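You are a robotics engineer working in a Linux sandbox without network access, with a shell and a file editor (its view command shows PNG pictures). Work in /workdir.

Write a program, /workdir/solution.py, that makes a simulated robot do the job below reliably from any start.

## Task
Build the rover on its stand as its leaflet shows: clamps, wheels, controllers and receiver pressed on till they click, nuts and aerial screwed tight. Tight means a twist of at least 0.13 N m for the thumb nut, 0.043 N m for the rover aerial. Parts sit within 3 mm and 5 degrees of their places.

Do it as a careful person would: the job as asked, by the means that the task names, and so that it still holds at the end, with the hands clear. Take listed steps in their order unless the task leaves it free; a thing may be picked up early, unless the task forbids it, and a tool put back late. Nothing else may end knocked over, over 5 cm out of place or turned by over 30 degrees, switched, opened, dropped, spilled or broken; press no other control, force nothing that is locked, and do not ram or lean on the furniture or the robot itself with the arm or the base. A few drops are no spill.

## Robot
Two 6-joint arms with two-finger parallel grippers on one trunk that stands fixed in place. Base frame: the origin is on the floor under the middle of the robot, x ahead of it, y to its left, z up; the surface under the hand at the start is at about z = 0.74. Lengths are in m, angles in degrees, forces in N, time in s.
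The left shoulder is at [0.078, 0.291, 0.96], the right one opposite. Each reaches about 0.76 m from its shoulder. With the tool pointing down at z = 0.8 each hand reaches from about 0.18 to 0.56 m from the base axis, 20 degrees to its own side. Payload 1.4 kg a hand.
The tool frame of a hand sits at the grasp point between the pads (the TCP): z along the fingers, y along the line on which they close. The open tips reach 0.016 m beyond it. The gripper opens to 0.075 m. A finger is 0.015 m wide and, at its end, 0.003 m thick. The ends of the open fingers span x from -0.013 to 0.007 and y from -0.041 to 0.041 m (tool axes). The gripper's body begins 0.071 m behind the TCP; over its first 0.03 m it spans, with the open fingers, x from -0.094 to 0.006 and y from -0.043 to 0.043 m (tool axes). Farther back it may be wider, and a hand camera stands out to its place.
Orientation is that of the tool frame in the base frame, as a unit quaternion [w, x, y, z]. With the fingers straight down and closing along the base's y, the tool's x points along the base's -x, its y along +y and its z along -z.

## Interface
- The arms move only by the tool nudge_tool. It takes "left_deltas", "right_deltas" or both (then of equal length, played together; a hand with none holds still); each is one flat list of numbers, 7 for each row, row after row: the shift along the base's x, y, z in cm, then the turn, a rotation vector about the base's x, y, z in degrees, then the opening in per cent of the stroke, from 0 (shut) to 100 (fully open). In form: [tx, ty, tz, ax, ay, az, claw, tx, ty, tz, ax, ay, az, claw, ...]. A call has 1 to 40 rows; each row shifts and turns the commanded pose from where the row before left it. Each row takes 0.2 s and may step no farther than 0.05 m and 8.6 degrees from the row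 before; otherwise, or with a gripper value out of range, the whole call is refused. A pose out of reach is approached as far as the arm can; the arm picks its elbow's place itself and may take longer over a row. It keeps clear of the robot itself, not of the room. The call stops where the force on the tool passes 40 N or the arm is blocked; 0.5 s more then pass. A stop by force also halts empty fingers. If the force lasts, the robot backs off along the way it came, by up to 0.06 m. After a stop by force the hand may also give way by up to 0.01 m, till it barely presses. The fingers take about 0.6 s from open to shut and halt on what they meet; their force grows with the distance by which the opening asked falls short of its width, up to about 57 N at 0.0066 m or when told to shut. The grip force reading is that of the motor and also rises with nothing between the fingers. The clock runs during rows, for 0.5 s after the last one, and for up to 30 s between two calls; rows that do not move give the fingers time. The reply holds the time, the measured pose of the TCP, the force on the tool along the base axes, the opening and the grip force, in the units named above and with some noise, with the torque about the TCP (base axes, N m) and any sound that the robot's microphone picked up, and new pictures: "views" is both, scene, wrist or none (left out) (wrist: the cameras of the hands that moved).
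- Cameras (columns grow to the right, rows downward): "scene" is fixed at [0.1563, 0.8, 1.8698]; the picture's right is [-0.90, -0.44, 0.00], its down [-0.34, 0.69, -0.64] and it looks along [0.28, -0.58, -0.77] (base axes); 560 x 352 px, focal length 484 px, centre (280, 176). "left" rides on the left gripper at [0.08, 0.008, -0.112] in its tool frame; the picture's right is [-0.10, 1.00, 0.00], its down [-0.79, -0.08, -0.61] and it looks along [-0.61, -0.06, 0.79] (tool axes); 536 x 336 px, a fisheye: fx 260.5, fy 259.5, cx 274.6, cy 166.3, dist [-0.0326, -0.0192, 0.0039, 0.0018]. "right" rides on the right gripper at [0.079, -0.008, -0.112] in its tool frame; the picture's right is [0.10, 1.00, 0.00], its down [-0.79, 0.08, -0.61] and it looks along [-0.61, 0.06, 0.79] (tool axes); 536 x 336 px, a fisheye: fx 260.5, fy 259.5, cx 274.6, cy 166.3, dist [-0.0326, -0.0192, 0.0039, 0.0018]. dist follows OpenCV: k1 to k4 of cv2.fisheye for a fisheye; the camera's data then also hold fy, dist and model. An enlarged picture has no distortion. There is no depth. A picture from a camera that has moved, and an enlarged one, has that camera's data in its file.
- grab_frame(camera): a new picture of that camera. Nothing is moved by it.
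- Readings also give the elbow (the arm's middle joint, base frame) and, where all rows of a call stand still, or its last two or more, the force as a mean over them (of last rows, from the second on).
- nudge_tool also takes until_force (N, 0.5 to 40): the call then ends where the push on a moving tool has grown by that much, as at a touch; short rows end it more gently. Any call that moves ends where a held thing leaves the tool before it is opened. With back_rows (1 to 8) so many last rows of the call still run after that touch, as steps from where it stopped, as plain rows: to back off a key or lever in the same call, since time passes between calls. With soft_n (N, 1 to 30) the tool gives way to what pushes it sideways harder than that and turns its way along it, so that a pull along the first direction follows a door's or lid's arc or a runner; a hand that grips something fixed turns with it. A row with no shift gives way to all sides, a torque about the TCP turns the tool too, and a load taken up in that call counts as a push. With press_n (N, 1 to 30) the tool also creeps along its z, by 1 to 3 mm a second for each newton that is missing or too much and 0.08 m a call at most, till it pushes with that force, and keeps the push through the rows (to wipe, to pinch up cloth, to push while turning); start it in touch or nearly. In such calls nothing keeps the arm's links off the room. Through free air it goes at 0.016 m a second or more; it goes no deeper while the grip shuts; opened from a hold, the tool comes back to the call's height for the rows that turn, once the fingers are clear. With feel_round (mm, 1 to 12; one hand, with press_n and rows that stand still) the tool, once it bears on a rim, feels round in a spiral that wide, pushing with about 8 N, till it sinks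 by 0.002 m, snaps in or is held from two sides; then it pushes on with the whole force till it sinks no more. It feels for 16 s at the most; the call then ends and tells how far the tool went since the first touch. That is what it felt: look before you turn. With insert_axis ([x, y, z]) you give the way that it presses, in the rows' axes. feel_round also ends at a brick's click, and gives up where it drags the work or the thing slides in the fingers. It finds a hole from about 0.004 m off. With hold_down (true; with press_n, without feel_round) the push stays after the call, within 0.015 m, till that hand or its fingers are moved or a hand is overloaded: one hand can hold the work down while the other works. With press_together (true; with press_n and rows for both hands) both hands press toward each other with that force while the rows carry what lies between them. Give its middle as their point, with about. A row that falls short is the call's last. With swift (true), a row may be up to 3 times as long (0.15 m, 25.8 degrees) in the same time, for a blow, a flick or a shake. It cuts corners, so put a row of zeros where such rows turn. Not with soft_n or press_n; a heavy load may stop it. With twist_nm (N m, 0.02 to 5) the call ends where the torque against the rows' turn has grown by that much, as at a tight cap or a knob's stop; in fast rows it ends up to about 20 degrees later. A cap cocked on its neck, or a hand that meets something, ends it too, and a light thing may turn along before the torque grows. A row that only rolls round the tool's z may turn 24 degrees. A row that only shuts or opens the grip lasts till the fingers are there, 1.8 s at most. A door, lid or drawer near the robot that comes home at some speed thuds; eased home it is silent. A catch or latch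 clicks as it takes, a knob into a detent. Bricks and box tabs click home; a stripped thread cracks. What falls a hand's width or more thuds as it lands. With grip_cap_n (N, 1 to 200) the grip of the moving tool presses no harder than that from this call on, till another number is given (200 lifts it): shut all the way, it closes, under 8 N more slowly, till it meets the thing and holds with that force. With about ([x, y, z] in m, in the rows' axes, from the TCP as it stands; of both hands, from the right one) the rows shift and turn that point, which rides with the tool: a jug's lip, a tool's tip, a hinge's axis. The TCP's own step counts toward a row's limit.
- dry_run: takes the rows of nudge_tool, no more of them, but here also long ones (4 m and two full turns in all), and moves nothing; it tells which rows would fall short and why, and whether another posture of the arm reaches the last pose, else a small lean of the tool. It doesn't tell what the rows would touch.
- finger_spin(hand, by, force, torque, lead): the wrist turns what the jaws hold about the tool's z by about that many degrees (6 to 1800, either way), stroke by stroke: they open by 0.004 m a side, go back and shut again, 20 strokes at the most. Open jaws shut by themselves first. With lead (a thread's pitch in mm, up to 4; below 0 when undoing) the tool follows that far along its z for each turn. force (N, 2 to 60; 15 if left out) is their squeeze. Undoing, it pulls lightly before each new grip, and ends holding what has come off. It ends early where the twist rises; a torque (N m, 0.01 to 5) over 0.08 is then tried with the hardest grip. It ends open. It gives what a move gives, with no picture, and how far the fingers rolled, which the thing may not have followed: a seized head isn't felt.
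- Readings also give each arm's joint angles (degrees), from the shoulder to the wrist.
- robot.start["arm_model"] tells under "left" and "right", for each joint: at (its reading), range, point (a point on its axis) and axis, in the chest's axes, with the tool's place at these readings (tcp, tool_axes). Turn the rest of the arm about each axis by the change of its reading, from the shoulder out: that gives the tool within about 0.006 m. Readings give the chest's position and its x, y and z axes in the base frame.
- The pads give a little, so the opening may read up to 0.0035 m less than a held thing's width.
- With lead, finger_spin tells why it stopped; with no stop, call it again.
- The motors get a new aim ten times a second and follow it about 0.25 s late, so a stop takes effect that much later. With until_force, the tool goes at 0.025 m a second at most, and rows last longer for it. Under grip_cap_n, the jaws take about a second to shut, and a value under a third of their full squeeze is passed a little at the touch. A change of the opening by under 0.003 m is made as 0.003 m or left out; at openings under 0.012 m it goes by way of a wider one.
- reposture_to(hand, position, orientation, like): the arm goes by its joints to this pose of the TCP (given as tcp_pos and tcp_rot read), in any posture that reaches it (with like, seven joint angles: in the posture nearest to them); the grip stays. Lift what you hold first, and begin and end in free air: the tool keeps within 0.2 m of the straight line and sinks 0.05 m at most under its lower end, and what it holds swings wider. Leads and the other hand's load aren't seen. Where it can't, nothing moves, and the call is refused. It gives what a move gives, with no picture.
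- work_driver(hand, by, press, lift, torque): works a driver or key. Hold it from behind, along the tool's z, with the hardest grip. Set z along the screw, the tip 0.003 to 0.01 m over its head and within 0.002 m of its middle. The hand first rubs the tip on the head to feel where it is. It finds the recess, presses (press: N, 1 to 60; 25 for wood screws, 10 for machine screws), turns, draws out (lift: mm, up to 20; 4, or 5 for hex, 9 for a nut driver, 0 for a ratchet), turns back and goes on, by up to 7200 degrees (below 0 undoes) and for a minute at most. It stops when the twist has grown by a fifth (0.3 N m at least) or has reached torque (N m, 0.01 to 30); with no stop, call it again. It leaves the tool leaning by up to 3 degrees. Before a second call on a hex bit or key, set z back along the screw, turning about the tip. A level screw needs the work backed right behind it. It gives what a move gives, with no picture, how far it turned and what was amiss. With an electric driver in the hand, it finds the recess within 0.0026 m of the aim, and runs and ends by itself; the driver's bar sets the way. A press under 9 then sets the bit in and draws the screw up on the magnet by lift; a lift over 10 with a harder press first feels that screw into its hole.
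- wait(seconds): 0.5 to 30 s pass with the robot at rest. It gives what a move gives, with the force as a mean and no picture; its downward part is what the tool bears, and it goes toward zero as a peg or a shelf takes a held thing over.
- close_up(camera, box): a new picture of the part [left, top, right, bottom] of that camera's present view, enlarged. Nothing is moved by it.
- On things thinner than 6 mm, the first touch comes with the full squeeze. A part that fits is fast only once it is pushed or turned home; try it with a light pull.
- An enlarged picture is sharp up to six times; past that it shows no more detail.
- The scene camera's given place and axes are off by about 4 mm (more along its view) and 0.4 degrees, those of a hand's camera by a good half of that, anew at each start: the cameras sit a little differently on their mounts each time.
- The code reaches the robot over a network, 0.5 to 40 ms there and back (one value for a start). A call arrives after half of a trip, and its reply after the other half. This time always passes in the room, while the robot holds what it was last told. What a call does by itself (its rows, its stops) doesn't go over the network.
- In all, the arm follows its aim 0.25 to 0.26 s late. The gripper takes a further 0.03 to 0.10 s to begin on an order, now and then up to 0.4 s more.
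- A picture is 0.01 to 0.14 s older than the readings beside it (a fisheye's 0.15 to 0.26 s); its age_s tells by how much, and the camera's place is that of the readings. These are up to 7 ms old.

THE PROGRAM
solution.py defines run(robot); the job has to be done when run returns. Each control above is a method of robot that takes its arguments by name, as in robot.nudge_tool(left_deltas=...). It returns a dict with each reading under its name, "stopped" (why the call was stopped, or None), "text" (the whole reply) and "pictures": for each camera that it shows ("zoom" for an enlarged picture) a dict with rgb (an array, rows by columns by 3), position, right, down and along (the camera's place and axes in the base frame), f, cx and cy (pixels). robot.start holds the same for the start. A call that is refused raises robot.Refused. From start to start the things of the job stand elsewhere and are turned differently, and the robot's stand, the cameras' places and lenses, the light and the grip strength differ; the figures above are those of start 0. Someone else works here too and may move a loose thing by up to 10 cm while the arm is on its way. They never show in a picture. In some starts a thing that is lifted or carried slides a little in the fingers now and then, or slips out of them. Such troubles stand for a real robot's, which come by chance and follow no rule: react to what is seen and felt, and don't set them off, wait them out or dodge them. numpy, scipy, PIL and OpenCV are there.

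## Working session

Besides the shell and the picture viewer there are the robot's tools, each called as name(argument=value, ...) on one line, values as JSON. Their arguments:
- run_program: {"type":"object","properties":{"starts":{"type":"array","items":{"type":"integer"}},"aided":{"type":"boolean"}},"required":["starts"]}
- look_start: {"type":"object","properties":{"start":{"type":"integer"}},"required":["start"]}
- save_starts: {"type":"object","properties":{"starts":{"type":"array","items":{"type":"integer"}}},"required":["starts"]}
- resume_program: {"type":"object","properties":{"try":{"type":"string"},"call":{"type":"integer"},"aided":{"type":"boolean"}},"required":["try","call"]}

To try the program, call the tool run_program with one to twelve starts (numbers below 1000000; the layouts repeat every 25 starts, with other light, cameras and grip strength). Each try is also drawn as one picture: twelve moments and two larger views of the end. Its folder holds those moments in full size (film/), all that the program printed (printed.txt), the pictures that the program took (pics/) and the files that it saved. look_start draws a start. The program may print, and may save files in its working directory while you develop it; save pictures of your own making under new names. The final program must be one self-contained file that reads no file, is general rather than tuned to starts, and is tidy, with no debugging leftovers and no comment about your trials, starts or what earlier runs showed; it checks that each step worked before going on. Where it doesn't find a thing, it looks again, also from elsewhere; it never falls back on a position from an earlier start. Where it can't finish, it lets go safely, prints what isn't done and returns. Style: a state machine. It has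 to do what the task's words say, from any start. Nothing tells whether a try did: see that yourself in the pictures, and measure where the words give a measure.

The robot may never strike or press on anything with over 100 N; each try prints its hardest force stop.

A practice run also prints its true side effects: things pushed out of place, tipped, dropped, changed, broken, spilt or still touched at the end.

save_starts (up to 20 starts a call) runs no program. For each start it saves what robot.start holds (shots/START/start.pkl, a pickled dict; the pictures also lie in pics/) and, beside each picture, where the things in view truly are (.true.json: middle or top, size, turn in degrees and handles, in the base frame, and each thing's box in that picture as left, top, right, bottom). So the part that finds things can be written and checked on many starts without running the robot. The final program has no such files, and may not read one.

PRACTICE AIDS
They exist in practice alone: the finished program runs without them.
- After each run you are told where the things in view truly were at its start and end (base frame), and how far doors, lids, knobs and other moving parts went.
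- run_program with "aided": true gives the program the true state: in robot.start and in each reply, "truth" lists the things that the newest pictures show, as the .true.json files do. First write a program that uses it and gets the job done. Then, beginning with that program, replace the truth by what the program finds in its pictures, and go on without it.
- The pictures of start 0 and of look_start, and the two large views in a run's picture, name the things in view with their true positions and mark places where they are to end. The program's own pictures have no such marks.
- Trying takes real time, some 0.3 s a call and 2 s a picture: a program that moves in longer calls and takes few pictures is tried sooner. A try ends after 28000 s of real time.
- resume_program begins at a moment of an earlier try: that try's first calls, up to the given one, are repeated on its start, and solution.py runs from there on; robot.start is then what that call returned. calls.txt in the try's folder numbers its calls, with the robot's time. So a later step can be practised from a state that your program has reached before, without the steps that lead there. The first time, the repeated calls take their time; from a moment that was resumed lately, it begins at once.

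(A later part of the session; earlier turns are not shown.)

```bash
cd /workdir; cat src/c_vision.py src/e_world.py
```

```text
from b_models import *  #dev


# ---------------------------------------------------------------- seeing

HUES = {'red': (0, 14, 0.27, 0.45), 'orange': (23, 7, 0.48, 0.6), 'wood': (32, 10, 0.15, 0.25),
        'brass': (48, 12, 0.18, 0.3), 'yellow': (48, 10, 0.3, 0.5), 'blue': (216, 16, 0.18, 0.3)}
PAINTS = list(HUES) + ['dark', 'black', 'white']
DIRECTIONS = 8


def ramp(x, low, high):
    return np.clip((x - low) / (high - low), 0, 1)


def camera_pose(picture):
    u, _, w = np.linalg.svd(np.array([picture['right'], picture['down'], picture['along']], float).T)
    return pose(u @ w, picture['position'])


def table_colour(rgb):
    """The colour of the bare table: that of the bright and nearly grey part of a picture."""
    pixels = rgb[::4, ::4].reshape(-1, 3).astype(float) + 1
    greyish = pixels[pixels.min(1) > 0.62 * pixels.max(1)]
    pixels = greyish if len(greyish) > 50 else pixels
    level = pixels.sum(1)
    return np.median(pixels[level >= 0.7 * np.percentile(level, 85)], axis=0)


class View:
    """A picture without distortion, with the maps that models are matched against."""

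    def __init__(self, rgb, f, centre, place, grey=None):
        self.rgb, self.f, self.centre, self.pose = np.asarray(rgb), f, np.array(centre, float), place
        self.size = np.array(self.rgb.shape[1::-1])
        self.smooth = cv2.GaussianBlur(self.rgb.astype(np.float32), (0, 0), 0.8)
        self.tone = np.sqrt(self.smooth + 4)
        self.grey = table_colour(self.rgb) if grey is None else grey
        self.layers = {}

    def pixel(self, points):
        return self.f * points[..., :2] / np.maximum(points[..., 2:], 1e-3) + self.centre

    def ray(self, uv):
        xy = (np.asarray(uv, float) - self.centre) / self.f
        return np.concatenate([xy, np.ones_like(xy[..., :1])], -1)

    def inside(self, uv, margin=4):
        return (uv > margin).all(-1) & (uv < self.size - 1 - margin).all(-1)

    def crop(self, uv, half):
        low = np.maximum(uv - half, 0).astype(int)
        u, v = (slice(a, int(b + half) + 1) for a, b in zip(low, uv))
        return View(self.rgb[v, u], self.f, self.centre - low, self.pose, self.grey)

    def ground(self, uv, height):
        """Where the rays of pixels meet a level plane."""
        rays = self.ray(uv) @ self.pose[:3, :3].T
        return self.pose[:3, 3] + rays * (height - self.pose[2, 3]) / np.minimum(rays[..., 2:], -1e-3)

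    def paints(self):
        """For each paint, how much each pixel looks like it (0 to 1)."""
        if 'paints' not in self.layers:
            hue, sat, val = cv2.split(cv2.cvtColor(self.smooth / self.grey.astype(np.float32), cv2.COLOR_RGB2HSV))
            maps = [ramp(np.abs(wrap(hue - h)), 1.6 * w, 0.8 * w) * ramp(sat, pale, full) * ramp(val, 0.1, 0.2)
                    for h, w, pale, full in HUES.values()]
            plain = ramp(sat, 0.55, 0.35)
            maps += [ramp(val, 0.8, 0.6) * plain, ramp(val, 0.7, 0.45) * plain, ramp(val, 0.8, 1) * ramp(sat, 0.3, 0.15)]
            self.layers['paints'] = np.array(maps, np.float32)
        return self.layers['paints']

    def busy(self):
        """Where the picture is not the bare table."""
        if 'busy' not in self.layers:
            small = cv2.resize(self.rgb, None, fx=0.125, fy=0.125, interpolation=cv2.INTER_AREA)
            ground = cv2.resize(cv2.medianBlur(small, 41), tuple(self.size)).astype(np.float32) + 5
            ratio = (self.smooth + 5) / ground
            self.layers['busy'] = (ratio.max(2) > 1.2) | (ratio.min(2) < 0.66) | (np.ptp(ratio, axis=2) > 0.17)
        return self.layers['busy']

    def maps(self, cell):
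        """Edge strength by direction, then the paints, all shrunk to cells of that many pixels."""
        if cell not in self.layers:
            def shrink(image):
                return cv2.resize(image, None, fx=1 / cell, fy=1 / cell, interpolation=cv2.INTER_AREA)
            tone = cv2.GaussianBlur(self.tone, (0, 0), 0.25 * cell + 0.3)
            gx, gy = cv2.Sobel(tone, -1, 1, 0) / 4, cv2.Sobel(tone, -1, 0, 1) / 4
            xx, xy, yy = (gx * gx).sum(2), (gx * gy).sum(2), (gy * gy).sum(2)
            angles = np.arange(DIRECTIONS) * np.pi / DIRECTIONS
            power = [xx * np.cos(a) ** 2 + yy * np.sin(a) ** 2 + xy * np.sin(2 * a) for a in angles]
            edges = [(2 * p - xx - yy) / (xx + yy + 0.2) for p in power]
            edges = [cv2.GaussianBlur(shrink(np.maximum(e, -0.3).astype(np.float32)), (0, 0), 0.7) for e in edges]
            self.layers[cell] = np.array(edges + [shrink(p) for p in self.paints()])
        return self.layers[cell]


def view_of(picture):
    return View(picture['rgb'], picture['f'], (picture['cx'], picture['cy']), camera_pose(picture))


def cast(bodies, rays):
    """Depth, normal and paint where camera rays (z = 1) first meet bodies: (solids, pose in the camera)."""
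    depth, normal, paint = np.full(len(rays), 9.0), np.zeros((len(rays), 3)), np.full(len(rays), '', 'U8')
    unit = rays / np.linalg.norm(rays, axis=1)[:, None]
    for solids, M in bodies:
        eye, local = inv(M)[:3, 3], rays @ M[:3, :3]
        for s in solids:
            c = move(M, s.centre)
            near = np.nonzero(c @ c - (unit @ c) ** 2 < s.radius ** 2)[0]
            if len(near):
                slope = local[near] @ s.normals.T
                t = (s.offsets - s.normals @ eye) / np.where(np.abs(slope) < 1e-12, 1e-12, slope)
                enter = np.where(slope < 0, t, -np.inf)
                face, first = enter.argmax(1), enter.max(1)
                hit = (first < np.where(slope >= 0, t, np.inf).min(1)) & (first > 0) & (first < depth[near] - 1e-6)
                k = near[hit]
                depth[k], normal[k], paint[k] = first[hit], s.normals[face[hit]] @ M[:3, :3].T, s.paint
    return depth, normal, paint


def across(view, M, points, tangents):
    """The pixels of edge points and the unit normals of their edges in the picture."""
    uv = view.pixel(move(M, points))
    along = view.pixel(move(M, points + 1e-4 * tangents)) - uv
    return uv, along[:, ::-1] * (1, -1) / (np.linalg.norm(along, axis=1)[:, None] + 1e-12)


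def outline(view, solids, M, others=(), count=500):
    """Points on the model's visible edges and the edges' directions, in the model's frame."""
    eye = inv(M)[:3, 3]
    ends = []
    for s in solids:
        if s.seen:
            front = s.normals @ eye > s.offsets
            one, two = front[s.edges[:, 2]], front[s.edges[:, 3]]
            ends.append(s.corners[s.edges[(one != two) | (one & s.sharp), :2]])
    A, B = np.vstack(ends).transpose(1, 0, 2)
    length = np.clip(np.linalg.norm(view.pixel(move(M, B)) - view.pixel(move(M, A)), axis=1), 1e-6, 1000)
    total = np.cumsum(length)
    marks = np.arange(0.5, total[-1], max(3.0, total[-1] / (3 * count)))
    e = np.searchsorted(total, marks)
    points = B[e] + ((total[e] - marks) / length[e])[:, None] * (A - B)[e]
    tangents = (B - A)[e] / np.linalg.norm((B - A)[e], axis=1)[:, None]
    uv, normal = across(view, M, points, tangents)
    z = move(M, points)[:, 2]
    keep = view.inside(uv) & (z > 0.02)
    points, tangents, uv, normal, z = points[keep], tangents[keep], uv[keep], normal[keep], z[keep]
    hits = cast([(solids, M), *others], view.ray(np.vstack([uv, uv - normal, uv + normal])))
    depth, facing, paint = (a.reshape((3, len(points)) + a.shape[1:]) for a in hits)
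    differ = ((np.abs(depth[1] - depth[2]) > 12 * z / view.f) | ((facing[1] * facing[2]).sum(1) < 0.85)
              | (paint[1] != paint[2]))
    keep = (depth[0] > z - 0.2 * MM) & differ & (paint[1:] != 'finger').all(0)
    return points[keep], tangents[keep]


def patches(view, solids, M, others=(), count=150):
    """Points spread over the model's visible painted faces (in its frame), and the number of their paint."""
    uv = view.pixel(move(M, np.vstack([s.corners for s in solids])))
    low, high = np.clip(uv.min(0), 0, view.size), np.clip(uv.max(0), 0, view.size)
    step = max(np.sqrt(np.prod(high - low) / (2.5 * count)), 1.0)
    grid = np.stack(np.meshgrid(*[np.arange(a, b + 1, step) for a, b in zip(low, high)]), -1).reshape(-1, 2)
    rays = view.ray(grid)
    depth, _, paint = cast([(solids, M)], rays)
    keep = np.isin(paint, PAINTS) & (depth < cast(others, rays)[0])
    return move(inv(M), rays[keep] * depth[keep, None]), np.array([PAINTS.index(p) for p in paint[keep]], int)


def paint_match(view, solids, M, others=()):
    """How well the picture has the model's paints where the model is (0 to 1); small patches count extra."""
    points, paint = patches(view, solids, M, others, 400)
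    if len(points) < 5:
        return 0.0
    u, v = np.clip(np.round(view.pixel(move(M, points))), 0, view.size - 1).astype(int).T
    return float(np.average(view.paints()[paint, v, u], weights=np.bincount(paint)[paint] ** -0.6))


def find_edges(view, uv, normal, reach):
    """The offset along each normal to the likeliest edge within reach (pixels), and that edge's strength."""
    steps = np.arange(-np.ceil(reach) - 2, np.ceil(reach) + 2.5)
    along = normal[:, ::-1] * (1, -1)
    grid = (uv[:, None, None] + normal[:, None, None] * steps[:, None, None]
            + along[:, None, None] * np.arange(-3, 3.1, 1.5)[:, None])
    profile = cv2.remap(view.tone, grid.reshape(len(uv), -1, 2).astype(np.float32), None, cv2.INTER_LINEAR,
                        borderMode=cv2.BORDER_REPLICATE).reshape(grid.shape[:3] + (3,)).mean(2)
    g = np.linalg.norm(profile[:, 2:] - profile[:, :-2], axis=2)
    peak = (g[:, 1:-1] >= g[:, :-2]) & (g[:, 1:-1] >= g[:, 2:])
    k = (peak * np.minimum(g[:, 1:-1], 1.5) * np.exp(-(steps[2:-2] / reach) ** 2)).argmax(1)
    i = np.arange(len(uv))
    a, b, c = g[i, k], g[i, k + 1], g[i, k + 2]
    return steps[k + 2] + np.clip(0.5 * (a - c) / np.minimum(a - 2 * b + c, -1e-6), -1, 1), b * peak[i, k]


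class Fit:
    """A model's pose in the camera, what the edges tell about it, and the share of them that was found."""

    def __init__(self, M, information=None, found=0.0, surprise=0.0):
        self.pose, self.information, self.found, self.surprise = M, information, found, surprise

    def merit(self):
        return self.found - 0.004 * self.surprise


def snap(view, solids, M, guess, covariance, others=(), reaches=(6, 5, 4, 3, 3, 2, 2)):
    """Pulls a model from the pose M onto the picture's edges, held by the guess and its covariance."""
    prior = np.linalg.inv(covariance)
    for i, reach in enumerate(reaches):
        if i in (0, len(reaches) - 3):
            points, tangents = outline(view, solids, M, others)
            if len(points) < 12:
                return Fit(M)
        uv, normal = across(view, M, points, tangents)
        offset, strength = find_edges(view, uv, normal, reach)
        p = move(M, points)
        slope = np.c_[normal, -(normal * p[:, :2]).sum(1) / p[:, 2]] @ M[:3, :3] * (view.f / p[:, 2:])
        J = np.c_[np.cross(points, slope) * np.pi / 180, slope * MM]
        noise = np.hypot(0.4, 0.12 * MM * view.f / p[:, 2]) * np.sqrt(max(1.0, len(p) / 80))
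        weight = np.minimum(strength / 0.6, 1) ** 2 / (1 + (2.5 * offset / reach) ** 2) ** 2 / noise ** 2
        information = J.T @ (J * weight[:, None])
        away = six_numbers(inv(guess) @ M)
        M = M @ small_pose(np.linalg.solve(information + prior, J.T @ (weight * offset) - prior @ away))
    close = np.abs(offset) < np.maximum(1.0, 0.25 * MM * view.f / p[:, 2])
    return Fit(M, information, float(np.mean(close & (strength > 0.25))), float(away @ prior @ away))


def slide(view, M, edges, faces, cell, reach):
    """The best shift (pixels) within reach of a model's edges and paints over the picture, and its score."""
    maps = view.maps(cell)
    uv, normal = across(view, M, *edges)
    direction = np.round(np.arctan2(normal[:, 1], normal[:, 0]) / np.pi * DIRECTIONS).astype(int) % DIRECTIONS
    layer = np.r_[direction, DIRECTIONS + faces[1]]
    weight = np.r_[np.full(len(uv), 1 / max(len(uv), 1)), np.full(len(faces[1]), 0.4 / max(len(faces[1]), 1))]
    u, v = np.round((np.vstack([uv, view.pixel(move(M, faces[0]))]) + 0.5) / cell - 0.5).astype(int).T
    steps = np.arange(-int(reach / cell) - 1, int(reach / cell) + 2)
    rows = np.clip(v[:, None] + steps, 0, maps.shape[1] - 1)
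    columns = np.clip(u[:, None] + steps, 0, maps.shape[2] - 1)
    score = np.tensordot(weight, maps[layer[:, None, None], rows[:, :, None], columns[:, None, :]], 1)
    score -= 0.04 * (steps[:, None] ** 2 + steps ** 2) / steps[-1] ** 2
    j, i = np.unravel_index(score.argmax(), score.shape)
    return np.array([steps[i], steps[j]]) * cell, score[j, i]


def locate(view, solids, guess, covariance, others=(), tries=60):
    """Finds a model near a guess of its pose in the camera: a wide search first, then the best finds are snapped."""
    edges = outline(view, solids, guess, others, 150)
    if len(edges[0]) < 12:
        return Fit(guess)
    faces = patches(view, solids, guess, others, 80)
    middle = edges[0].mean(0)
    draws = np.random.default_rng(0).multivariate_normal(np.zeros(6), covariance, tries, method='eigh')
    poses = [guess] + [guess @ small_pose(x) for x in draws]
    home = view.pixel(move(guess, middle))
    reach = 2.6 * np.std([view.pixel(move(M, middle)) - home for M in poses], axis=0).max() + 4
    cell = int(np.clip(reach / 14, 2, 6))

    def centred(M, target):
        p = move(M, middle)
        return pose(None, view.ray(target) * p[2] - p) @ M

    finds = []
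    for M in poses:
        step, score = slide(view, centred(M, home), edges, faces, cell, reach)
        finds.append((score, centred(M, home + step)))
    finds.sort(key=lambda f: -f[0])
    reaches = (3 * cell + 2, 2 * cell + 2, 2 * cell, 5, 4, 3, 3, 2, 2)
    best = max((snap(view, solids, M, guess, covariance, others, reaches) for _, M in finds[:5]), key=Fit.merit)
    return max([best, snap(view, solids, best.pose, guess, covariance, others)], key=Fit.merit)
from d_arms import *  #dev


# ---------------------------------------------------------------- finding things on the table

def kind(count, signs, rests=((np.eye(3), 0),), period=360):
    """How many there are, their signs (a paint, its middle in mm, its area in mm2), the ways they lie, their symmetry."""
    return SimpleNamespace(count=count, signs=signs, rests=[shift(z=z) @ pose(R) for R, z in rests], period=period)


KINDS = {
    'chassis': kind(1, [('orange', (-90, 0, 4), 100, 1500), ('dark', (0, 0, 5), 9000, 40000)], [(None, STAND / MM)]),
    'rack': kind(2, [('wood', (62, 0, 5), 5000, 26000)]),
    'holder': kind(1, [('wood', (0, 0, 5), 500, 3500)], period=90),
    'deck': kind(1, [('blue', (0, 0, 4), 3500, 16000)]),
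    'battery': kind(1, [('blue', (0, 0, 12), 900, 5500)], period=180),
    'clamp': kind(2, [('orange', (0, 0, 3), 250, 2400)], [(rx(90), 7.85)]),
    'motor': kind(4, [('red', (0, 0, -14.6), 50, 600)], [(ry(90), 9.9)]),
    'nut': kind(2, [('red', (0, 0, 7), 120, 900)], period=10),
    'controller': kind(2, [('red', (0, 0, 5), 50, 1500), ('any', (0, 0, 8), 200, 2400)], period=180),
    'receiver': kind(1, [('dark', (0, 0, 7), 200, 2000), ('any', (0, 0, 7), 300, 2400)]),
    'wheel': kind(4, [('yellow', (0, 0, 0), 200, 2500)], [(rx(-90), 27.3)], 180),
    'aerial': kind(1, [('black', (0, 0, 30), 300, 2500)], [(None, 0), (ry(90), 6)]),
}
WORK_AREA = np.array([[0.26, -0.78], [0.84, 0.56]])


def surface(solids, spacing=2.5 * MM):
    """Points along all edges of the solids, and more sparsely over their ends."""
    points = []
    for s in solids:
        ends = list(s.corners[s.edges[:, :2]])
        for ring in np.split(s.corners, 2):
            lines = [(ring[0], ring[1], ring[3], ring[2])] if len(ring) == 4 else []
            for a, b, c, d in lines:
                n = int(np.linalg.norm(b - a) / (3 * spacing)) + 2
                ends += list(zip(np.linspace(a, b, n)[1:-1], np.linspace(c, d, n)[1:-1]))
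        points += [np.linspace(a, b, int(np.linalg.norm(b - a) / spacing) + 2) for a, b in ends]
    points = np.vstack(points)
    return points[np.unique(np.round(points / (0.5 * spacing)), axis=0, return_index=True)[1]]


SURFACES = {name: surface(solids) for name, solids in MODELS.items()}


class Thing:
    """A thing that lies loose (on the table, in one of its rests), or rides on a parent: the chassis or an arm."""

    def __init__(self, name, M, merit=0.0, rest=None):
        self.name, self.local, self.parent, self.merit, self.rest = name, M, None, merit, rest
        self.home, self.spread = None, 8.0

    @property
    def pose(self):
        return self.local if self.parent is None else self.parent.pose @ self.local

    @property
    def solids(self):
        return MODELS[self.name]

    def put(self, M, parent=None):
        self.parent, self.local = parent, M if parent is None else inv(parent.pose) @ M


def with_contents(name):
    return MODELS[name] + [s.moved(M) for inner, M in CONTENTS.get(name, []) for s in MODELS[inner]]


def stretch(point):
    """How far a point lies from the nearer shoulder, as seen from above."""
    return min(np.linalg.norm(point[:2] - shoulder(hand)[:2]) for hand in SIDE)


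def within_reach(point):
    return stretch(point) < 0.8 and (point[:2] > WORK_AREA[0]).all() and (point[:2] < WORK_AREA[1]).all()


def blobs(view, paint, height, areas, others):
    """The places on the table of the patches of a paint that have the right size and belong to nothing known."""
    mask = (view.busy() if paint == 'any' else view.paints()[PAINTS.index(paint)] > 0.5).astype(np.uint8)
    for solids, M in others:
        for s in solids:
            corners = move(M, s.corners)
            if corners[:, 2].min() > 0.01 and s.paint != 'wood':
                cv2.fillConvexPoly(mask, cv2.convexHull(np.round(view.pixel(corners)).astype(np.int32)), 0)
    scale = view.f * MM / np.linalg.norm(view.ground(view.size / 2, height) - view.pose[:3, 3])
    brush = np.ones((int(2 * scale) * 2 + 1,) * 2, np.uint8)
    mask = cv2.morphologyEx(mask, cv2.MORPH_CLOSE, brush)
    if paint in ('any', 'black', 'dark'):
        mask = cv2.morphologyEx(mask, cv2.MORPH_OPEN, brush)
    _, _, stats, middles = cv2.connectedComponentsWithStats(mask)
    for pixels, uv in zip(stats[1:, 4], middles[1:]):
        point, right, below = view.ground(uv + [(0, 0), (1, 0), (0, 1)], height)
        area = pixels * abs(np.cross(right - point, below - point)[2]) / MM ** 2
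        if areas[0] < area < areas[1] and within_reach(point):
            yield point


def likelihood(view, solids, fit, others):
    """How surely a fit shows the thing (0 to 1), going by its edges, its paints and how much of it is in sight."""
    shown = len(patches(view, solids, fit.pose, others)[1]) / max(len(patches(view, solids, fit.pose)[1]), 1)
    paint = max(paint_match(view, solids, fit.pose, others), 0.6 * fit.found ** 2)
    return fit.found * paint * min(1.0, 0.3 + 1.4 * shown)


def recognise(view, name, rest, spot, point, others):
    """The best pose of a kind of thing that lies with its spot at point, and the merit of the fit."""
    sort, solids, back = KINDS[name], with_contents(name), inv(view.pose)
    size = np.linalg.norm(SURFACES[name] - spot, axis=1).max()
    scale = view.f / move(back, point)[2]
    reach = (0.009 + 0.2 * size) * scale
    view = view.crop(view.pixel(move(back, point)), reach + (size + 0.03) * scale)
    cell, finds = int(np.clip(round(size * scale / 20), 1, 4)), []
    for yaw in np.arange(0, sort.period, 10 if size > 0.05 else 15):
        M = pose(rz(yaw)) @ rest
        M[:3, 3] = point - M[:3, :3] @ spot
        edges, faces = outline(view, solids, back @ M, others, 100), patches(view, solids, back @ M, others, 70)
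        if len(edges[0]) >= 12:
            step, score = slide(view, back @ M, edges, faces, cell, reach)
            M[:3, 3] += view.ground(view.pixel(move(back, point)) + step, point[2]) - point
            finds.append((score, M))
    best = (np.eye(4), 0.0)
    for _, M in sorted(finds, key=lambda f: -f[0])[:3]:
        fit = snap(view, solids, back @ M, back @ M, doubt([0.5, 0.5, 8, 6, 6, 0.5], level(M)), others,
                   (3 * cell + 2, 2 * cell + 2, cell + 2, 3, 3, 2, 2))
        best = max(best, (view.pose @ fit.pose, likelihood(view, solids, fit, others)), key=lambda b: b[1])
    return best


def overlap(one, two):
    """Whether two things would stand in each other."""
    if 'rack' in (one.name, two.name):
        return False
    small, large = sorted((one, two), key=lambda t: np.ptp(SURFACES[t.name], axis=0).prod())
    points, shape = move(inv(large.pose) @ small.pose, SURFACES[small.name]), SURFACES[large.name]
    return np.mean(((points > shape.min(0) - MM) & (points < shape.max(0) + MM)).all(1)) > 0.12


def detect(view, names, known, others):
    """The things of these kinds that a view shows beside the known ones, best first; others may hide them."""
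    finds, things = [], []
    for name in names:
        for (paint, spot, *areas), rest in itertools.product(KINDS[name].signs, KINDS[name].rests):
            spot = np.array(spot) * MM
            finds += [Thing(name, *recognise(view, name, rest, spot, point, others), rest)
                      for point in blobs(view, paint, TABLE + move(rest, spot)[2], areas, others)]
    for thing in sorted(finds, key=lambda t: -t.merit):
        wanted = sum(t.name == thing.name for t in known + things) < KINDS[thing.name].count
        if wanted and thing.merit > 0.28 and not any(overlap(thing, t) for t in known + things):
            things.append(thing)
    return things


def overview(robot):
    """The work area as the scene camera sees it, pieced together from enlarged pictures."""
    whole = view_of(robot.start['pictures']['scene'])
    corners = np.array([(x, y, TABLE) for x in WORK_AREA[:, 0] for y in WORK_AREA[:, 1]])
    corners = move(inv(whole.pose), corners)
    uv = whole.pixel(corners)
    low, high = np.maximum(uv.min(0), 0).astype(int), np.minimum(uv.max(0), whole.size).astype(int)
    zoom = corners[:, 2].mean() / whole.f / (0.9 * MM)
    tile, area = (whole.size / zoom).astype(int), cv2.convexHull(uv.astype(np.float32))
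    centre = (whole.centre - low) * zoom
    size = tuple(int(v) for v in (high - low) * zoom)
    rgb = np.zeros(size[::-1] + (3,), np.uint8)
    starts = [np.linspace(a, b - t, int((b - a - t) / (t - 4)) + 2).astype(int) for a, b, t in zip(low, high, tile)]
    for corner in itertools.product(*starts):
        frame = (corner + tile * np.array([(0, 0), (1, 0), (1, 1), (0, 1)])).astype(np.float32)
        if cv2.intersectConvexConvex(area, frame)[0] > 0.05 * np.prod(tile):
            picture = robot.close_up(camera='scene', box=[int(v) for v in (*frame[0], *frame[2])])['pictures']['zoom']
            k = whole.f * zoom / picture['f']
            warp = np.array([[k, 0, centre[0] - k * picture['cx']], [0, k, centre[1] - k * picture['cy']]])
            cv2.warpAffine(np.ascontiguousarray(picture['rgb']), warp, size, rgb, borderMode=cv2.BORDER_TRANSPARENT)
    return View(rgb, whole.f * zoom, centre, whole.pose)
```

```bash
cd /workdir; cat solution.py | head -50; for d in runs/022* runs/023*; do echo == $d; cut -c1-210 $d/log.txt | tail -n 32; done | head -120
```

```text
import sys; sys.path.insert(0,'/workdir/dev')
from harness import *
from i_machine import *
def run(robot):
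    job=Builder(robot); a=job.arms[1]
    def rep(M):
        x,y,z,w=Rotation.from_matrix(M[:3,:3]).as_quat()
        r=robot.reposture_to(hand='right',position=[float(v) for v in M[:3,3]],orientation=[float(v) for v in (w,x,y,z)],like=[float(v) for v in np.insert(inverse('right',M),2,0)])
        a.update(r); a.aim=M
    def trial(tag,yaw,lean,xy,steps,still):
        a.claw=0; Q=pose(tool_axes(yaw,lean),(*xy,0.775)); a.send([nudged(Q,UP*0.1),Q],2)
        a.send([nudged(Q,-UP*0.025)],2); M=a.pose; print(tag,np.round(M[:3,3],3),np.round(a.q))
        for f in (5,10,14,18,22,26,30):
            aim=a.pushing(M,-f*UP,move(M,PAD)); t0=a.reply['t']
            st=a.lean_on(M,-f*UP,move(M,PAD),steps,still); g=gap(a.read,aim)
            print('  ',f,'lag',round(np.linalg.norm(g[:3]),1),np.round(g[3:]),'dq',np.round(inverse('right',aim)-a.q),'dt',round(a.reply['t']-t0,1),'F',np.round(a.force),(st or '')[:60],'reach' in a.reply['text'])
            if st: break
        rep(a.read); a.send([nudged(Q,UP*0.1)],2)
    trial('far',-25,45,(0.62,-0.60),2,1)
    trial('far nostill',-25,45,(0.62,-0.60),2,0)
    trial('far one',-25,45,(0.62,-0.60),1,0)
    trial('near',-35,45,(0.42,-0.55),2,1)
    trial('near skew',0,45,(0.42,-0.55),2,1)
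== runs/022_start0
== runs/023_start1cut: runs/022_start0/log.txt: No such file or directory
cut: runs/023_start1/log.txt: No such file or directory
```

```bash
cd /workdir; for d in runs/022* runs/023*; do echo == $d; cut -c1-200 $d/printed.txt | head -n 40; done; grep -h -B3 "blocked" runs/020*/log.txt runs/019*/log.txt | cut -c1-220 | head -40
```

```text
== runs/022_start0
go 2.4 gap [ 0.1 -0.2  0.1  1.6  2.2 -0.3] q3 77.8 None []
   probe [-0.1 -0.2  0.1  0.5  0.3  2.2]
 rep 5.8 gap [ 0.   0.4  0.  -0.1  1.5 -1.4] q3 77.9 None []
[0.1, -0.6, 0.7]
right_torque: [-0.02, 0.01, 0.05]
right_grip_width: 0.075
right_finger_force: 0.1
right_joint angles: [-12.3, 38.2, 0.0, 77.9, 24.2, 82.0, -9.5]
right_elbow: [0.2389, -0.3391, 1.1669]
chest position: [-0.0, 0.0, 0.9599]
chest axes: [[1.0, 0.0, 0.0], [0.0, 1.0, 0.0], [0.0, 0.0, 1.0]]
   probe [ 0.   0.  -0.   0.1 -0.2  0.6]
far 10.0 gap [ -0.    0.2  -0.3 114.6  -0.6   1.4] q3 19.4 None ['right hand out of reach, approached as far as the arm can: row 3 (row 3: the arm is stretc']
 rep 10.9 gap [ 0.  -0.5  0.1  1.9  0.7  3.8] q3 31.1 None []
   probe [ 0.1 -0.2  0.   0.3 -0.8  1.6]
low 17.5 gap [ 0.3 -0.1  0.1  1.3  1.4 -4.4] q3 120.8 None []
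5 [  1.7   3.2  -0.4 -11.8   8.  -23. ] [  1.2   1.8  -0.5  -8.9   4.4 -13.1] None
10 [  4.3   8.1  -0.8 -32.   22.5 -40.1] [  1.5   1.9  -0.7 -10.    3.9 -14.7] None
15 [  6.8  12.8  -1.2 -53.2  36.8 -55.1] [  1.8   2.3  -0.9 -11.1   4.5 -16.1] None
20 [  9.3  17.4  -1.3 -73.3  50.7 -66.2] [  2.2   2.8  -1.2 -14.    6.2 -18.7] None
25 [ 11.5  21.7  -1.4 -94.2  65.4 -72.1] [  2.8   3.6  -1.3 -16.7   7.5 -23.9] None
30 [  14.1   26.6   -1.5 -117.4   81.5  -79.6] [  2.9   3.9  -1.4 -17.5   7.8 -24.8] None
after 25.4 gap [  14.1   26.6   -1.5 -117.4   81.5  -79.6] q3 121.5 None []
[  2.9   3.9  -1.4 -17.5   7.8 -24.8]
 rep 26.2 gap [  1.    2.8  -0.5  -9.3   4.  -12.3] q3 121.3 None []
[  1.9   1.1  -0.8  -8.2   3.8 -12.5]
   probe [-0.   0.1 -0.1  0.7  0.2  0. ]
other [ 0.1  0.2  0.1 -0.2  0.8 -0.9]
other [ 0.   0.   0.  -0.9  1.2 -2. ]
== runs/023_start1
far [ 0.62 -0.6   0.76] [-28.  68.  59.   8.  87.  -2.]
   5 lag 7.2 [-26.  14. -38.] dq [0. 2. 2. 3. 0. 0.] dt 1.2 F [ 2. -2.  4.]  False
   10 lag 16.5 [-61.  32. -80.] dq [0. 4. 3. 9. 0. 0.] dt 1.6 F [0. 1. 0.] stopped in row 3 (right hand): the arm was blocked (hand on  False
far nostill [ 0.62 -0.6   0.76] [-29.  68.  59.   7.  87.  -3.]
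   5 lag 7.6 [-27.  14. -39.] dq [ 0.  2.  1.  4.  0. -0.] dt 1.0 F [-2. -0.  5.]  False
   10 lag 16.9 [-63.  33. -82.] dq [-0.  5.  3. 10.  0. -0.] dt 1.4 F [-1.  0.  0.] stopped in row 2 (right hand): the arm was blocked (hand on  False
far one [ 0.62 -0.6   0.76] [-29.  68.  58.   7.  87.  -3.]
   5 lag 7.7 [-27.  15. -40.] dq [-0.  2.  1.  4. -0. -0.] dt 0.8 F [ 1. -2.  5.]  False
   10 lag 15.5 [-56.  32. -76.] dq [ 0.  5.  2.  9.  0. -0.] dt 0.9 F [ 7. -4.  7.]  False
   14 lag 23.3 [ -88.   48. -108.] dq [-0.  7.  3. 13.  0. -0.] dt 1.2 F [-2.  1.  1.] stopped in row 1 (right hand): the arm was blocked (hand on  False
near [ 0.42 -0.55  0.76] [-35.  35. 128. -30.  90.   0.]
   5 lag 6.6 [-23.  15. -24.] dq [-0.  2.  1.  4.  0.  0.] dt 1.1 F [1. 1. 4.]  False
   10 lag 13.1 [-47.  32. -45.] dq [ 0.  3.  2.  8.  0. -0.] dt 1.1 F [ 1. -1. 10.]  False
   14 lag 17.9 [-67.  46. -58.] dq [-0.  4.  3. 11.  0. -0.] dt 1.1 F [-0.  0. 15.]  False
   18 lag 26.2 [-97.  65. -79.] dq [-0.  6.  4. 17.  0. -0.] dt 1.6 F [ 0. -1. -0.] stopped in row 3 (right hand): the arm was blocked (hand on  False
near skew [ 0.42 -0.55  0.76] [-42.  37. 121. -14.  62. -33.]
   5 lag 5.4 [-20.  13. -20.] dq [0. 2. 1. 3. 1. 0.] dt 1.1 F [-1. -1.  5.]  False
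   10 lag 11.1 [-39.  27. -38.] dq [0. 3. 2. 6. 2. 0.] dt 1.1 F [-0.  1. 10.]  False
   14 lag 15.2 [-56.  38. -50.] dq [ 0.  4.  3.  8.  3. -0.] dt 1.1 F [ 0.  0. 14.]  False
   18 lag 19.4 [-73.  50. -60.] dq [ 0.  5.  3. 10.  5. -0.] dt 1.2 F [ 3. -2. 15.]  False
   22 lag 23.8 [-91.  61. -68.] dq [-0.  6.  4. 13.  6. -0.] dt 1.1 F [ 0. -0. 20.]  False
   26 lag 31.6 [-119.   80.  -86.] dq [ 0.  8.  5. 18.  8. -0.] dt 1.6 F [-0. -0.  2.] stopped in row 3 (right hand): the arm was blocked (hand on  False
[321 488s]   see chassis found 0.73 sure 0.0 surprise 7.1 moved [ 0.11 -0.11  0.2   0.92  0.36  0.58]
[324 492s]      press [ 0.  0. -5.] [ 0.01  0.21  0.23 -0.26 -0.44  1.17] [-0.5 -0.1  5.3]
[325 493s]      press [  0.   0. -10.] [ 0.02  0.42  0.04 -0.63 -1.22 -1.1 ] [ 5.2  1.8 10.1]
[326 495s]    ! nudge_tool stopped: stopped in row 3 (right hand): the arm was blocked (hand on something outside); the commanded pose is now the measured one
--
[332 502s]   see chassis found 0.71 sure 0.0 surprise 3.6 moved [ 0.09 -0.1   0.15  0.64 -0.15  0.31]
[338 509s]      press [ 0.  0. -5.] [-0.31  0.81 -0.22 -1.19 -0.46  0.55] [4.3 1.  7.9]
[339 510s]      press [  0.   0. -10.] [-0.67  0.98 -0.5  -2.09 -1.94 -2.21] [-8.5 -2.2 12. ]
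[340 512s]    ! nudge_tool stopped: stopped in row 3 (right hand): the arm was blocked (hand on something outside); the commanded pose is now the measured one
--
[369 561s]      press [  0.   0. -23.] [ 0.24  0.64 -0.27 -1.99  1.7  -2.4 ] [-1.6 -0.2 22.5]
[370 562s]      press [  0.   0. -26.] [ 0.49  0.73 -0.08 -2.76  2.77 -3.39] [ 1.6 -1.5 24.6]
[371 563s]      press [  0.36  -0.63 -29.  ] [ 0.64  1.2  -0.26 -3.77  3.01 -7.34] [-1.5  1.7 27.3]
[372 564s]    ! nudge_tool stopped: stopped in row 3 (left hand): the arm was blocked (hand on something outside); the commanded pose is now the measured one
--
[455 688s]      press [ -0.01 -10.     0.  ] [-0.31 -0.36 -0.11  0.57 -2.67  5.02] [0.2 8.7 0. ]
[456 689s]      press [ -0.01 -14.     0.  ] [-0.48 -0.71 -0.33  0.23 -4.48  6.15] [12.8  6.8 -4.3]
[457 690s]      press [ -0.02 -17.     0.  ] [-0.37 -0.76 -0.4  -1.57 -5.64  5.53] [ 4.3 12.4 -0.8]
[458 692s]    ! nudge_tool stopped: stopped in row 3 (left hand): the arm was blocked (hand on something outside); the commanded pose is now the measured one
--
[230 445s] STATE plan 3 motor
[230 445s]    ROUTE right 5.0  1.92 [670.81  39.75 750.49]
[230 445s] STATE take 3 motor
[231 448s]    ! nudge_tool stopped: stopped in row 5 (right hand): the arm was blocked; the commanded pose is now the measured one
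[231 448s] TROUBLE the right arm stopped in row 5 (right hand): the arm was blocked; the commanded pose is now the measured one
--
[316 476s]      press [ 0.09 20.    0.  ] [ 0.72 -0.3   1.34 -2.74  9.38  4.66] [ -1.7 -16.5   1.1]
[317 478s]      press [ 0.11 23.    0.  ] [ 0.65 -0.8   1.43 -2.33 11.16  2.64] [ -0.2 -19.8  -0.4]
[318 479s]      press [ 0.12 26.    0.  ] [ 0.65 -0.33  1.59 -3.81 12.26  2.74] [-10.1 -24.8   3.8]
[319 480s]    ! nudge_tool stopped: stopped in row 3 (right hand): the arm was blocked (hand on something outside); the commanded pose is now the measured one
```

```bash
cd /workdir; grep -h -A40 "STATE fit 6" runs/020*/log.txt runs/019*/log.txt | grep -E "advance|pushed|aim |press|STATE|MISFIT" | cut -c1-150 | head -70
```

```text
[409 627s] STATE fit 6 wheel
[411 630s]    aim 17.11 [ 4.12 -0.   17.21] room 37.62 2.48
[413 632s]    aim 17.4 [-1.43  0.    2.24] room 39.2 2.02
[418 637s]      advance 9.41 [-1.35  0.   -1.91]
[419 639s]      advance 6.91 [-1.46  0.   -1.  ]
[420 640s]      pushed  -3.18 [-0.46  0.    0.82]
[423 641s]    aim 1.07 [-1.67  0.    1.43] room 39.52 0.93
[424 643s]      press [-0. -5.  0.] [-0.41  0.   -0.25  0.51 -2.4  -0.29] [ 1.5  6.  -1.1]
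[425 644s]      press [ -0.01 -10.     0.  ] [-0.38  0.11 -0.72  1.25 -5.71  0.11] [ 8.4 13.4 -2.9]
[426 646s]      press [ -0.01 -14.     5.25] [-0.68  0.   -0.94  2.42 -7.38  1.35] [ 1.5 13.8 -5.8]
[430 651s] STATE check 6 wheel
[431 651s]    MISFIT wheel [-0.33  0.69  0.28] 0.26
[431 651s] STATE fasten 6 wheel
[438 668s]      press [-0. -5.  0.] [ 0.06 -0.06 -0.06 -0.57 -0.48  0.78] [ 1.3  3.7 -1.1]
[439 669s]      press [ -0.01 -10.     0.  ] [-0.4  -0.29 -0.41 -4.09 -2.61  2.5 ] [ 9.7  3.6 -4.7]
[440 670s]      press [ -0.01 -14.     0.  ] [-0.48 -0.35 -0.67 -4.86 -4.7   3.75] [ 3.2 11.9 -3.1]
[441 671s]      press [ -0.02 -17.     0.  ] [-0.35 -0.49 -0.68 -4.47 -6.11  5.  ] [-11.1  21.    2.6]
[442 672s]      press [ -0.02 -20.     0.  ] [-0.75 -1.19 -0.7  -3.2  -7.52  8.3 ] [ 4.4 16.1 -1.6]
[445 677s] STATE check 6 wheel
[446 677s]    MISFIT wheel [0.24 1.37 0.35] 1.41
[446 677s] STATE fasten 6 wheel
[454 686s]      press [-0. -5.  0.] [-0.11 -0.17  0.08  0.56  0.18  2.31] [ 0.6  3.7 -0.7]
[455 688s]      press [ -0.01 -10.     0.  ] [-0.31 -0.36 -0.11  0.57 -2.67  5.02] [0.2 8.7 0. ]
[456 689s]      press [ -0.01 -14.     0.  ] [-0.48 -0.71 -0.33  0.23 -4.48  6.15] [12.8  6.8 -4.3]
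[457 690s]      press [ -0.02 -17.     0.  ] [-0.37 -0.76 -0.4  -1.57 -5.64  5.53] [ 4.3 12.4 -0.8]
[458 692s]      press [ -0.02 -20.     0.  ] [ 0.79 -0.82  1.32  2.12 -1.15 -1.07] [-0.9  2.9  0.6]
[461 696s] STATE check 6 wheel
[202 336s] STATE fit 6 wheel
[204 338s]    aim 24.11 [ 0.85 -0.   14.98] room 17.39 3.98
[206 340s]    aim 18.29 [ 0.16 -0.   -5.45] room 26.44 4.02
[211 345s]      advance 6.96 [ 0.18 -0.    1.03]
[212 346s]      advance 3.24 [-0.55  0.   -0.12]
[213 348s]      advance 2.79 [-0.26  0.   -1.26]
[214 348s]      pushed  -4.08 [ 0.32 -0.   -0.96]
[217 350s]    aim -0.04 [ 0.95 -0.   -1.8 ] room 25.3 4.53
[218 352s]      press [-0.02 -5.    0.  ] [-0.42 -0.24 -0.16  0.23 -1.49  0.41] [-1.   5.2 -0.4]
[219 353s]      press [ -0.05 -10.     0.  ] [-0.71 -0.35 -0.36  0.32 -4.66  1.08] [-3.6 10.5 -1. ]
[220 354s]      press [ -0.06 -14.    -4.9 ] [-1.01 -0.22 -0.54 -0.29 -7.18 -0.62] [-3.5 14.   3.7]
[224 360s] STATE check 6 wheel
[225 360s]    MISFIT wheel [ 1.06  0.81 -2.52] 0.53
[225 360s] STATE fasten 6 wheel
[231 368s]      press [-0.02 -5.    0.  ] [-0.01  0.29  0.03 -0.34 -1.43  0.59] [-1.4  4.7  0. ]
[232 369s]      press [ -0.05 -10.     0.  ] [-0.27  0.13 -0.37 -0.26 -4.24  1.44] [-0.7  8.1 -0.3]
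[233 370s]      press [ -0.06 -14.     0.  ] [-0.47  0.24 -0.47 -1.06 -6.19  1.99] [-0.8 11.9 -0.1]
[234 372s]      press [ -0.08 -17.     0.  ] [-0.78 -0.05 -0.82 -0.39 -7.64  2.82] [ 4.1 13.7 -0.2]
[235 373s]      press [ -0.09 -20.     0.  ] [-0.89 -0.22 -0.9  -1.   -9.19  2.76] [ 1.9 17.1 -0.4]
[236 374s]      press [  2.38 -23.01  -1.44] [ -0.68  -0.98  -1.18   0.37 -10.67   3.1 ] [-1.8 18.3  1.3]
[239 378s] STATE check 6 wheel
[240 378s]    MISFIT wheel [ 1.71 -2.41 -0.59] 3.57
[240 378s] STATE fasten 6 wheel
[245 385s]      press [-0.02 -5.    0.  ] [-0.41 -0.17 -0.49  0.53 -3.52  1.34] [ 8.3  3.8 -2.5]
[246 386s]      press [ -0.05 -10.     0.  ] [-0.69 -0.28 -0.78  0.01 -6.05  1.9 ] [0.2 8.4 0.5]
[247 387s]      press [ -0.06 -14.     0.  ] [-0.9  -0.34 -0.94 -0.1  -7.89  2.27] [ 0.5 11.6  0. ]
[248 388s]      press [ -0.08 -17.     0.  ] [-1.11 -0.41 -1.1   0.02 -9.23  2.8 ] [-0.1 14.4  0.8]
[249 389s]      press [ -0.09 -20.     0.  ] [ -0.94  -0.55  -1.37  -0.37 -11.     3.14] [-2.4 17.7  1.2]
[294 426s] STATE fit 6 wheel
[296 429s]    aim 21.31 [-2.92  0.   15.85] room 24.51 2.13
[298 431s]    aim 20.54 [ 2.06 -0.    4.67] room 14.11 1.24
[301 434s]      advance 8.08 [-0.49  0.   -1.53]
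[302 436s]      advance 6.8 [-0.05  0.   -1.65]
[303 437s]      pushed  5.13 [ 0.29 -0.   -2.42]
[306 438s]    aim 8.41 [-1.66  0.   -3.87] room 21.2 1.11
[311 443s]      advance 8.48 [-0.21  0.    0.1 ]
[312 445s]      advance 4.93 [ 0.98 -0.    0.73]
[313 446s]      advance 1.74 [ 0.75 -0.    0.94]
[314 447s]      pushed  0.29 [ 0.89 -0.    0.06]
[317 449s]    aim -0.22 [-0.37  0.   -2.08] room 24.95 1.99
[318 450s]      press [-0.01 -5.    0.  ] [-0.11 -0.13 -0.43 -0.36 -1.68 -0.29] [-7.1  1.2 -0.8]
[319 451s]      press [ -0.01 -10.     0.  ] [-0.43 -0.15 -0.62 -0.5  -4.97 -0.67] [-2.6  8.5 -0.8]
[320 453s]      press [  0.69 -14.     1.21] [-0.85 -0.29 -0.82  0.27 -6.95  0.72] [10.5 17.1 -1.5]
```

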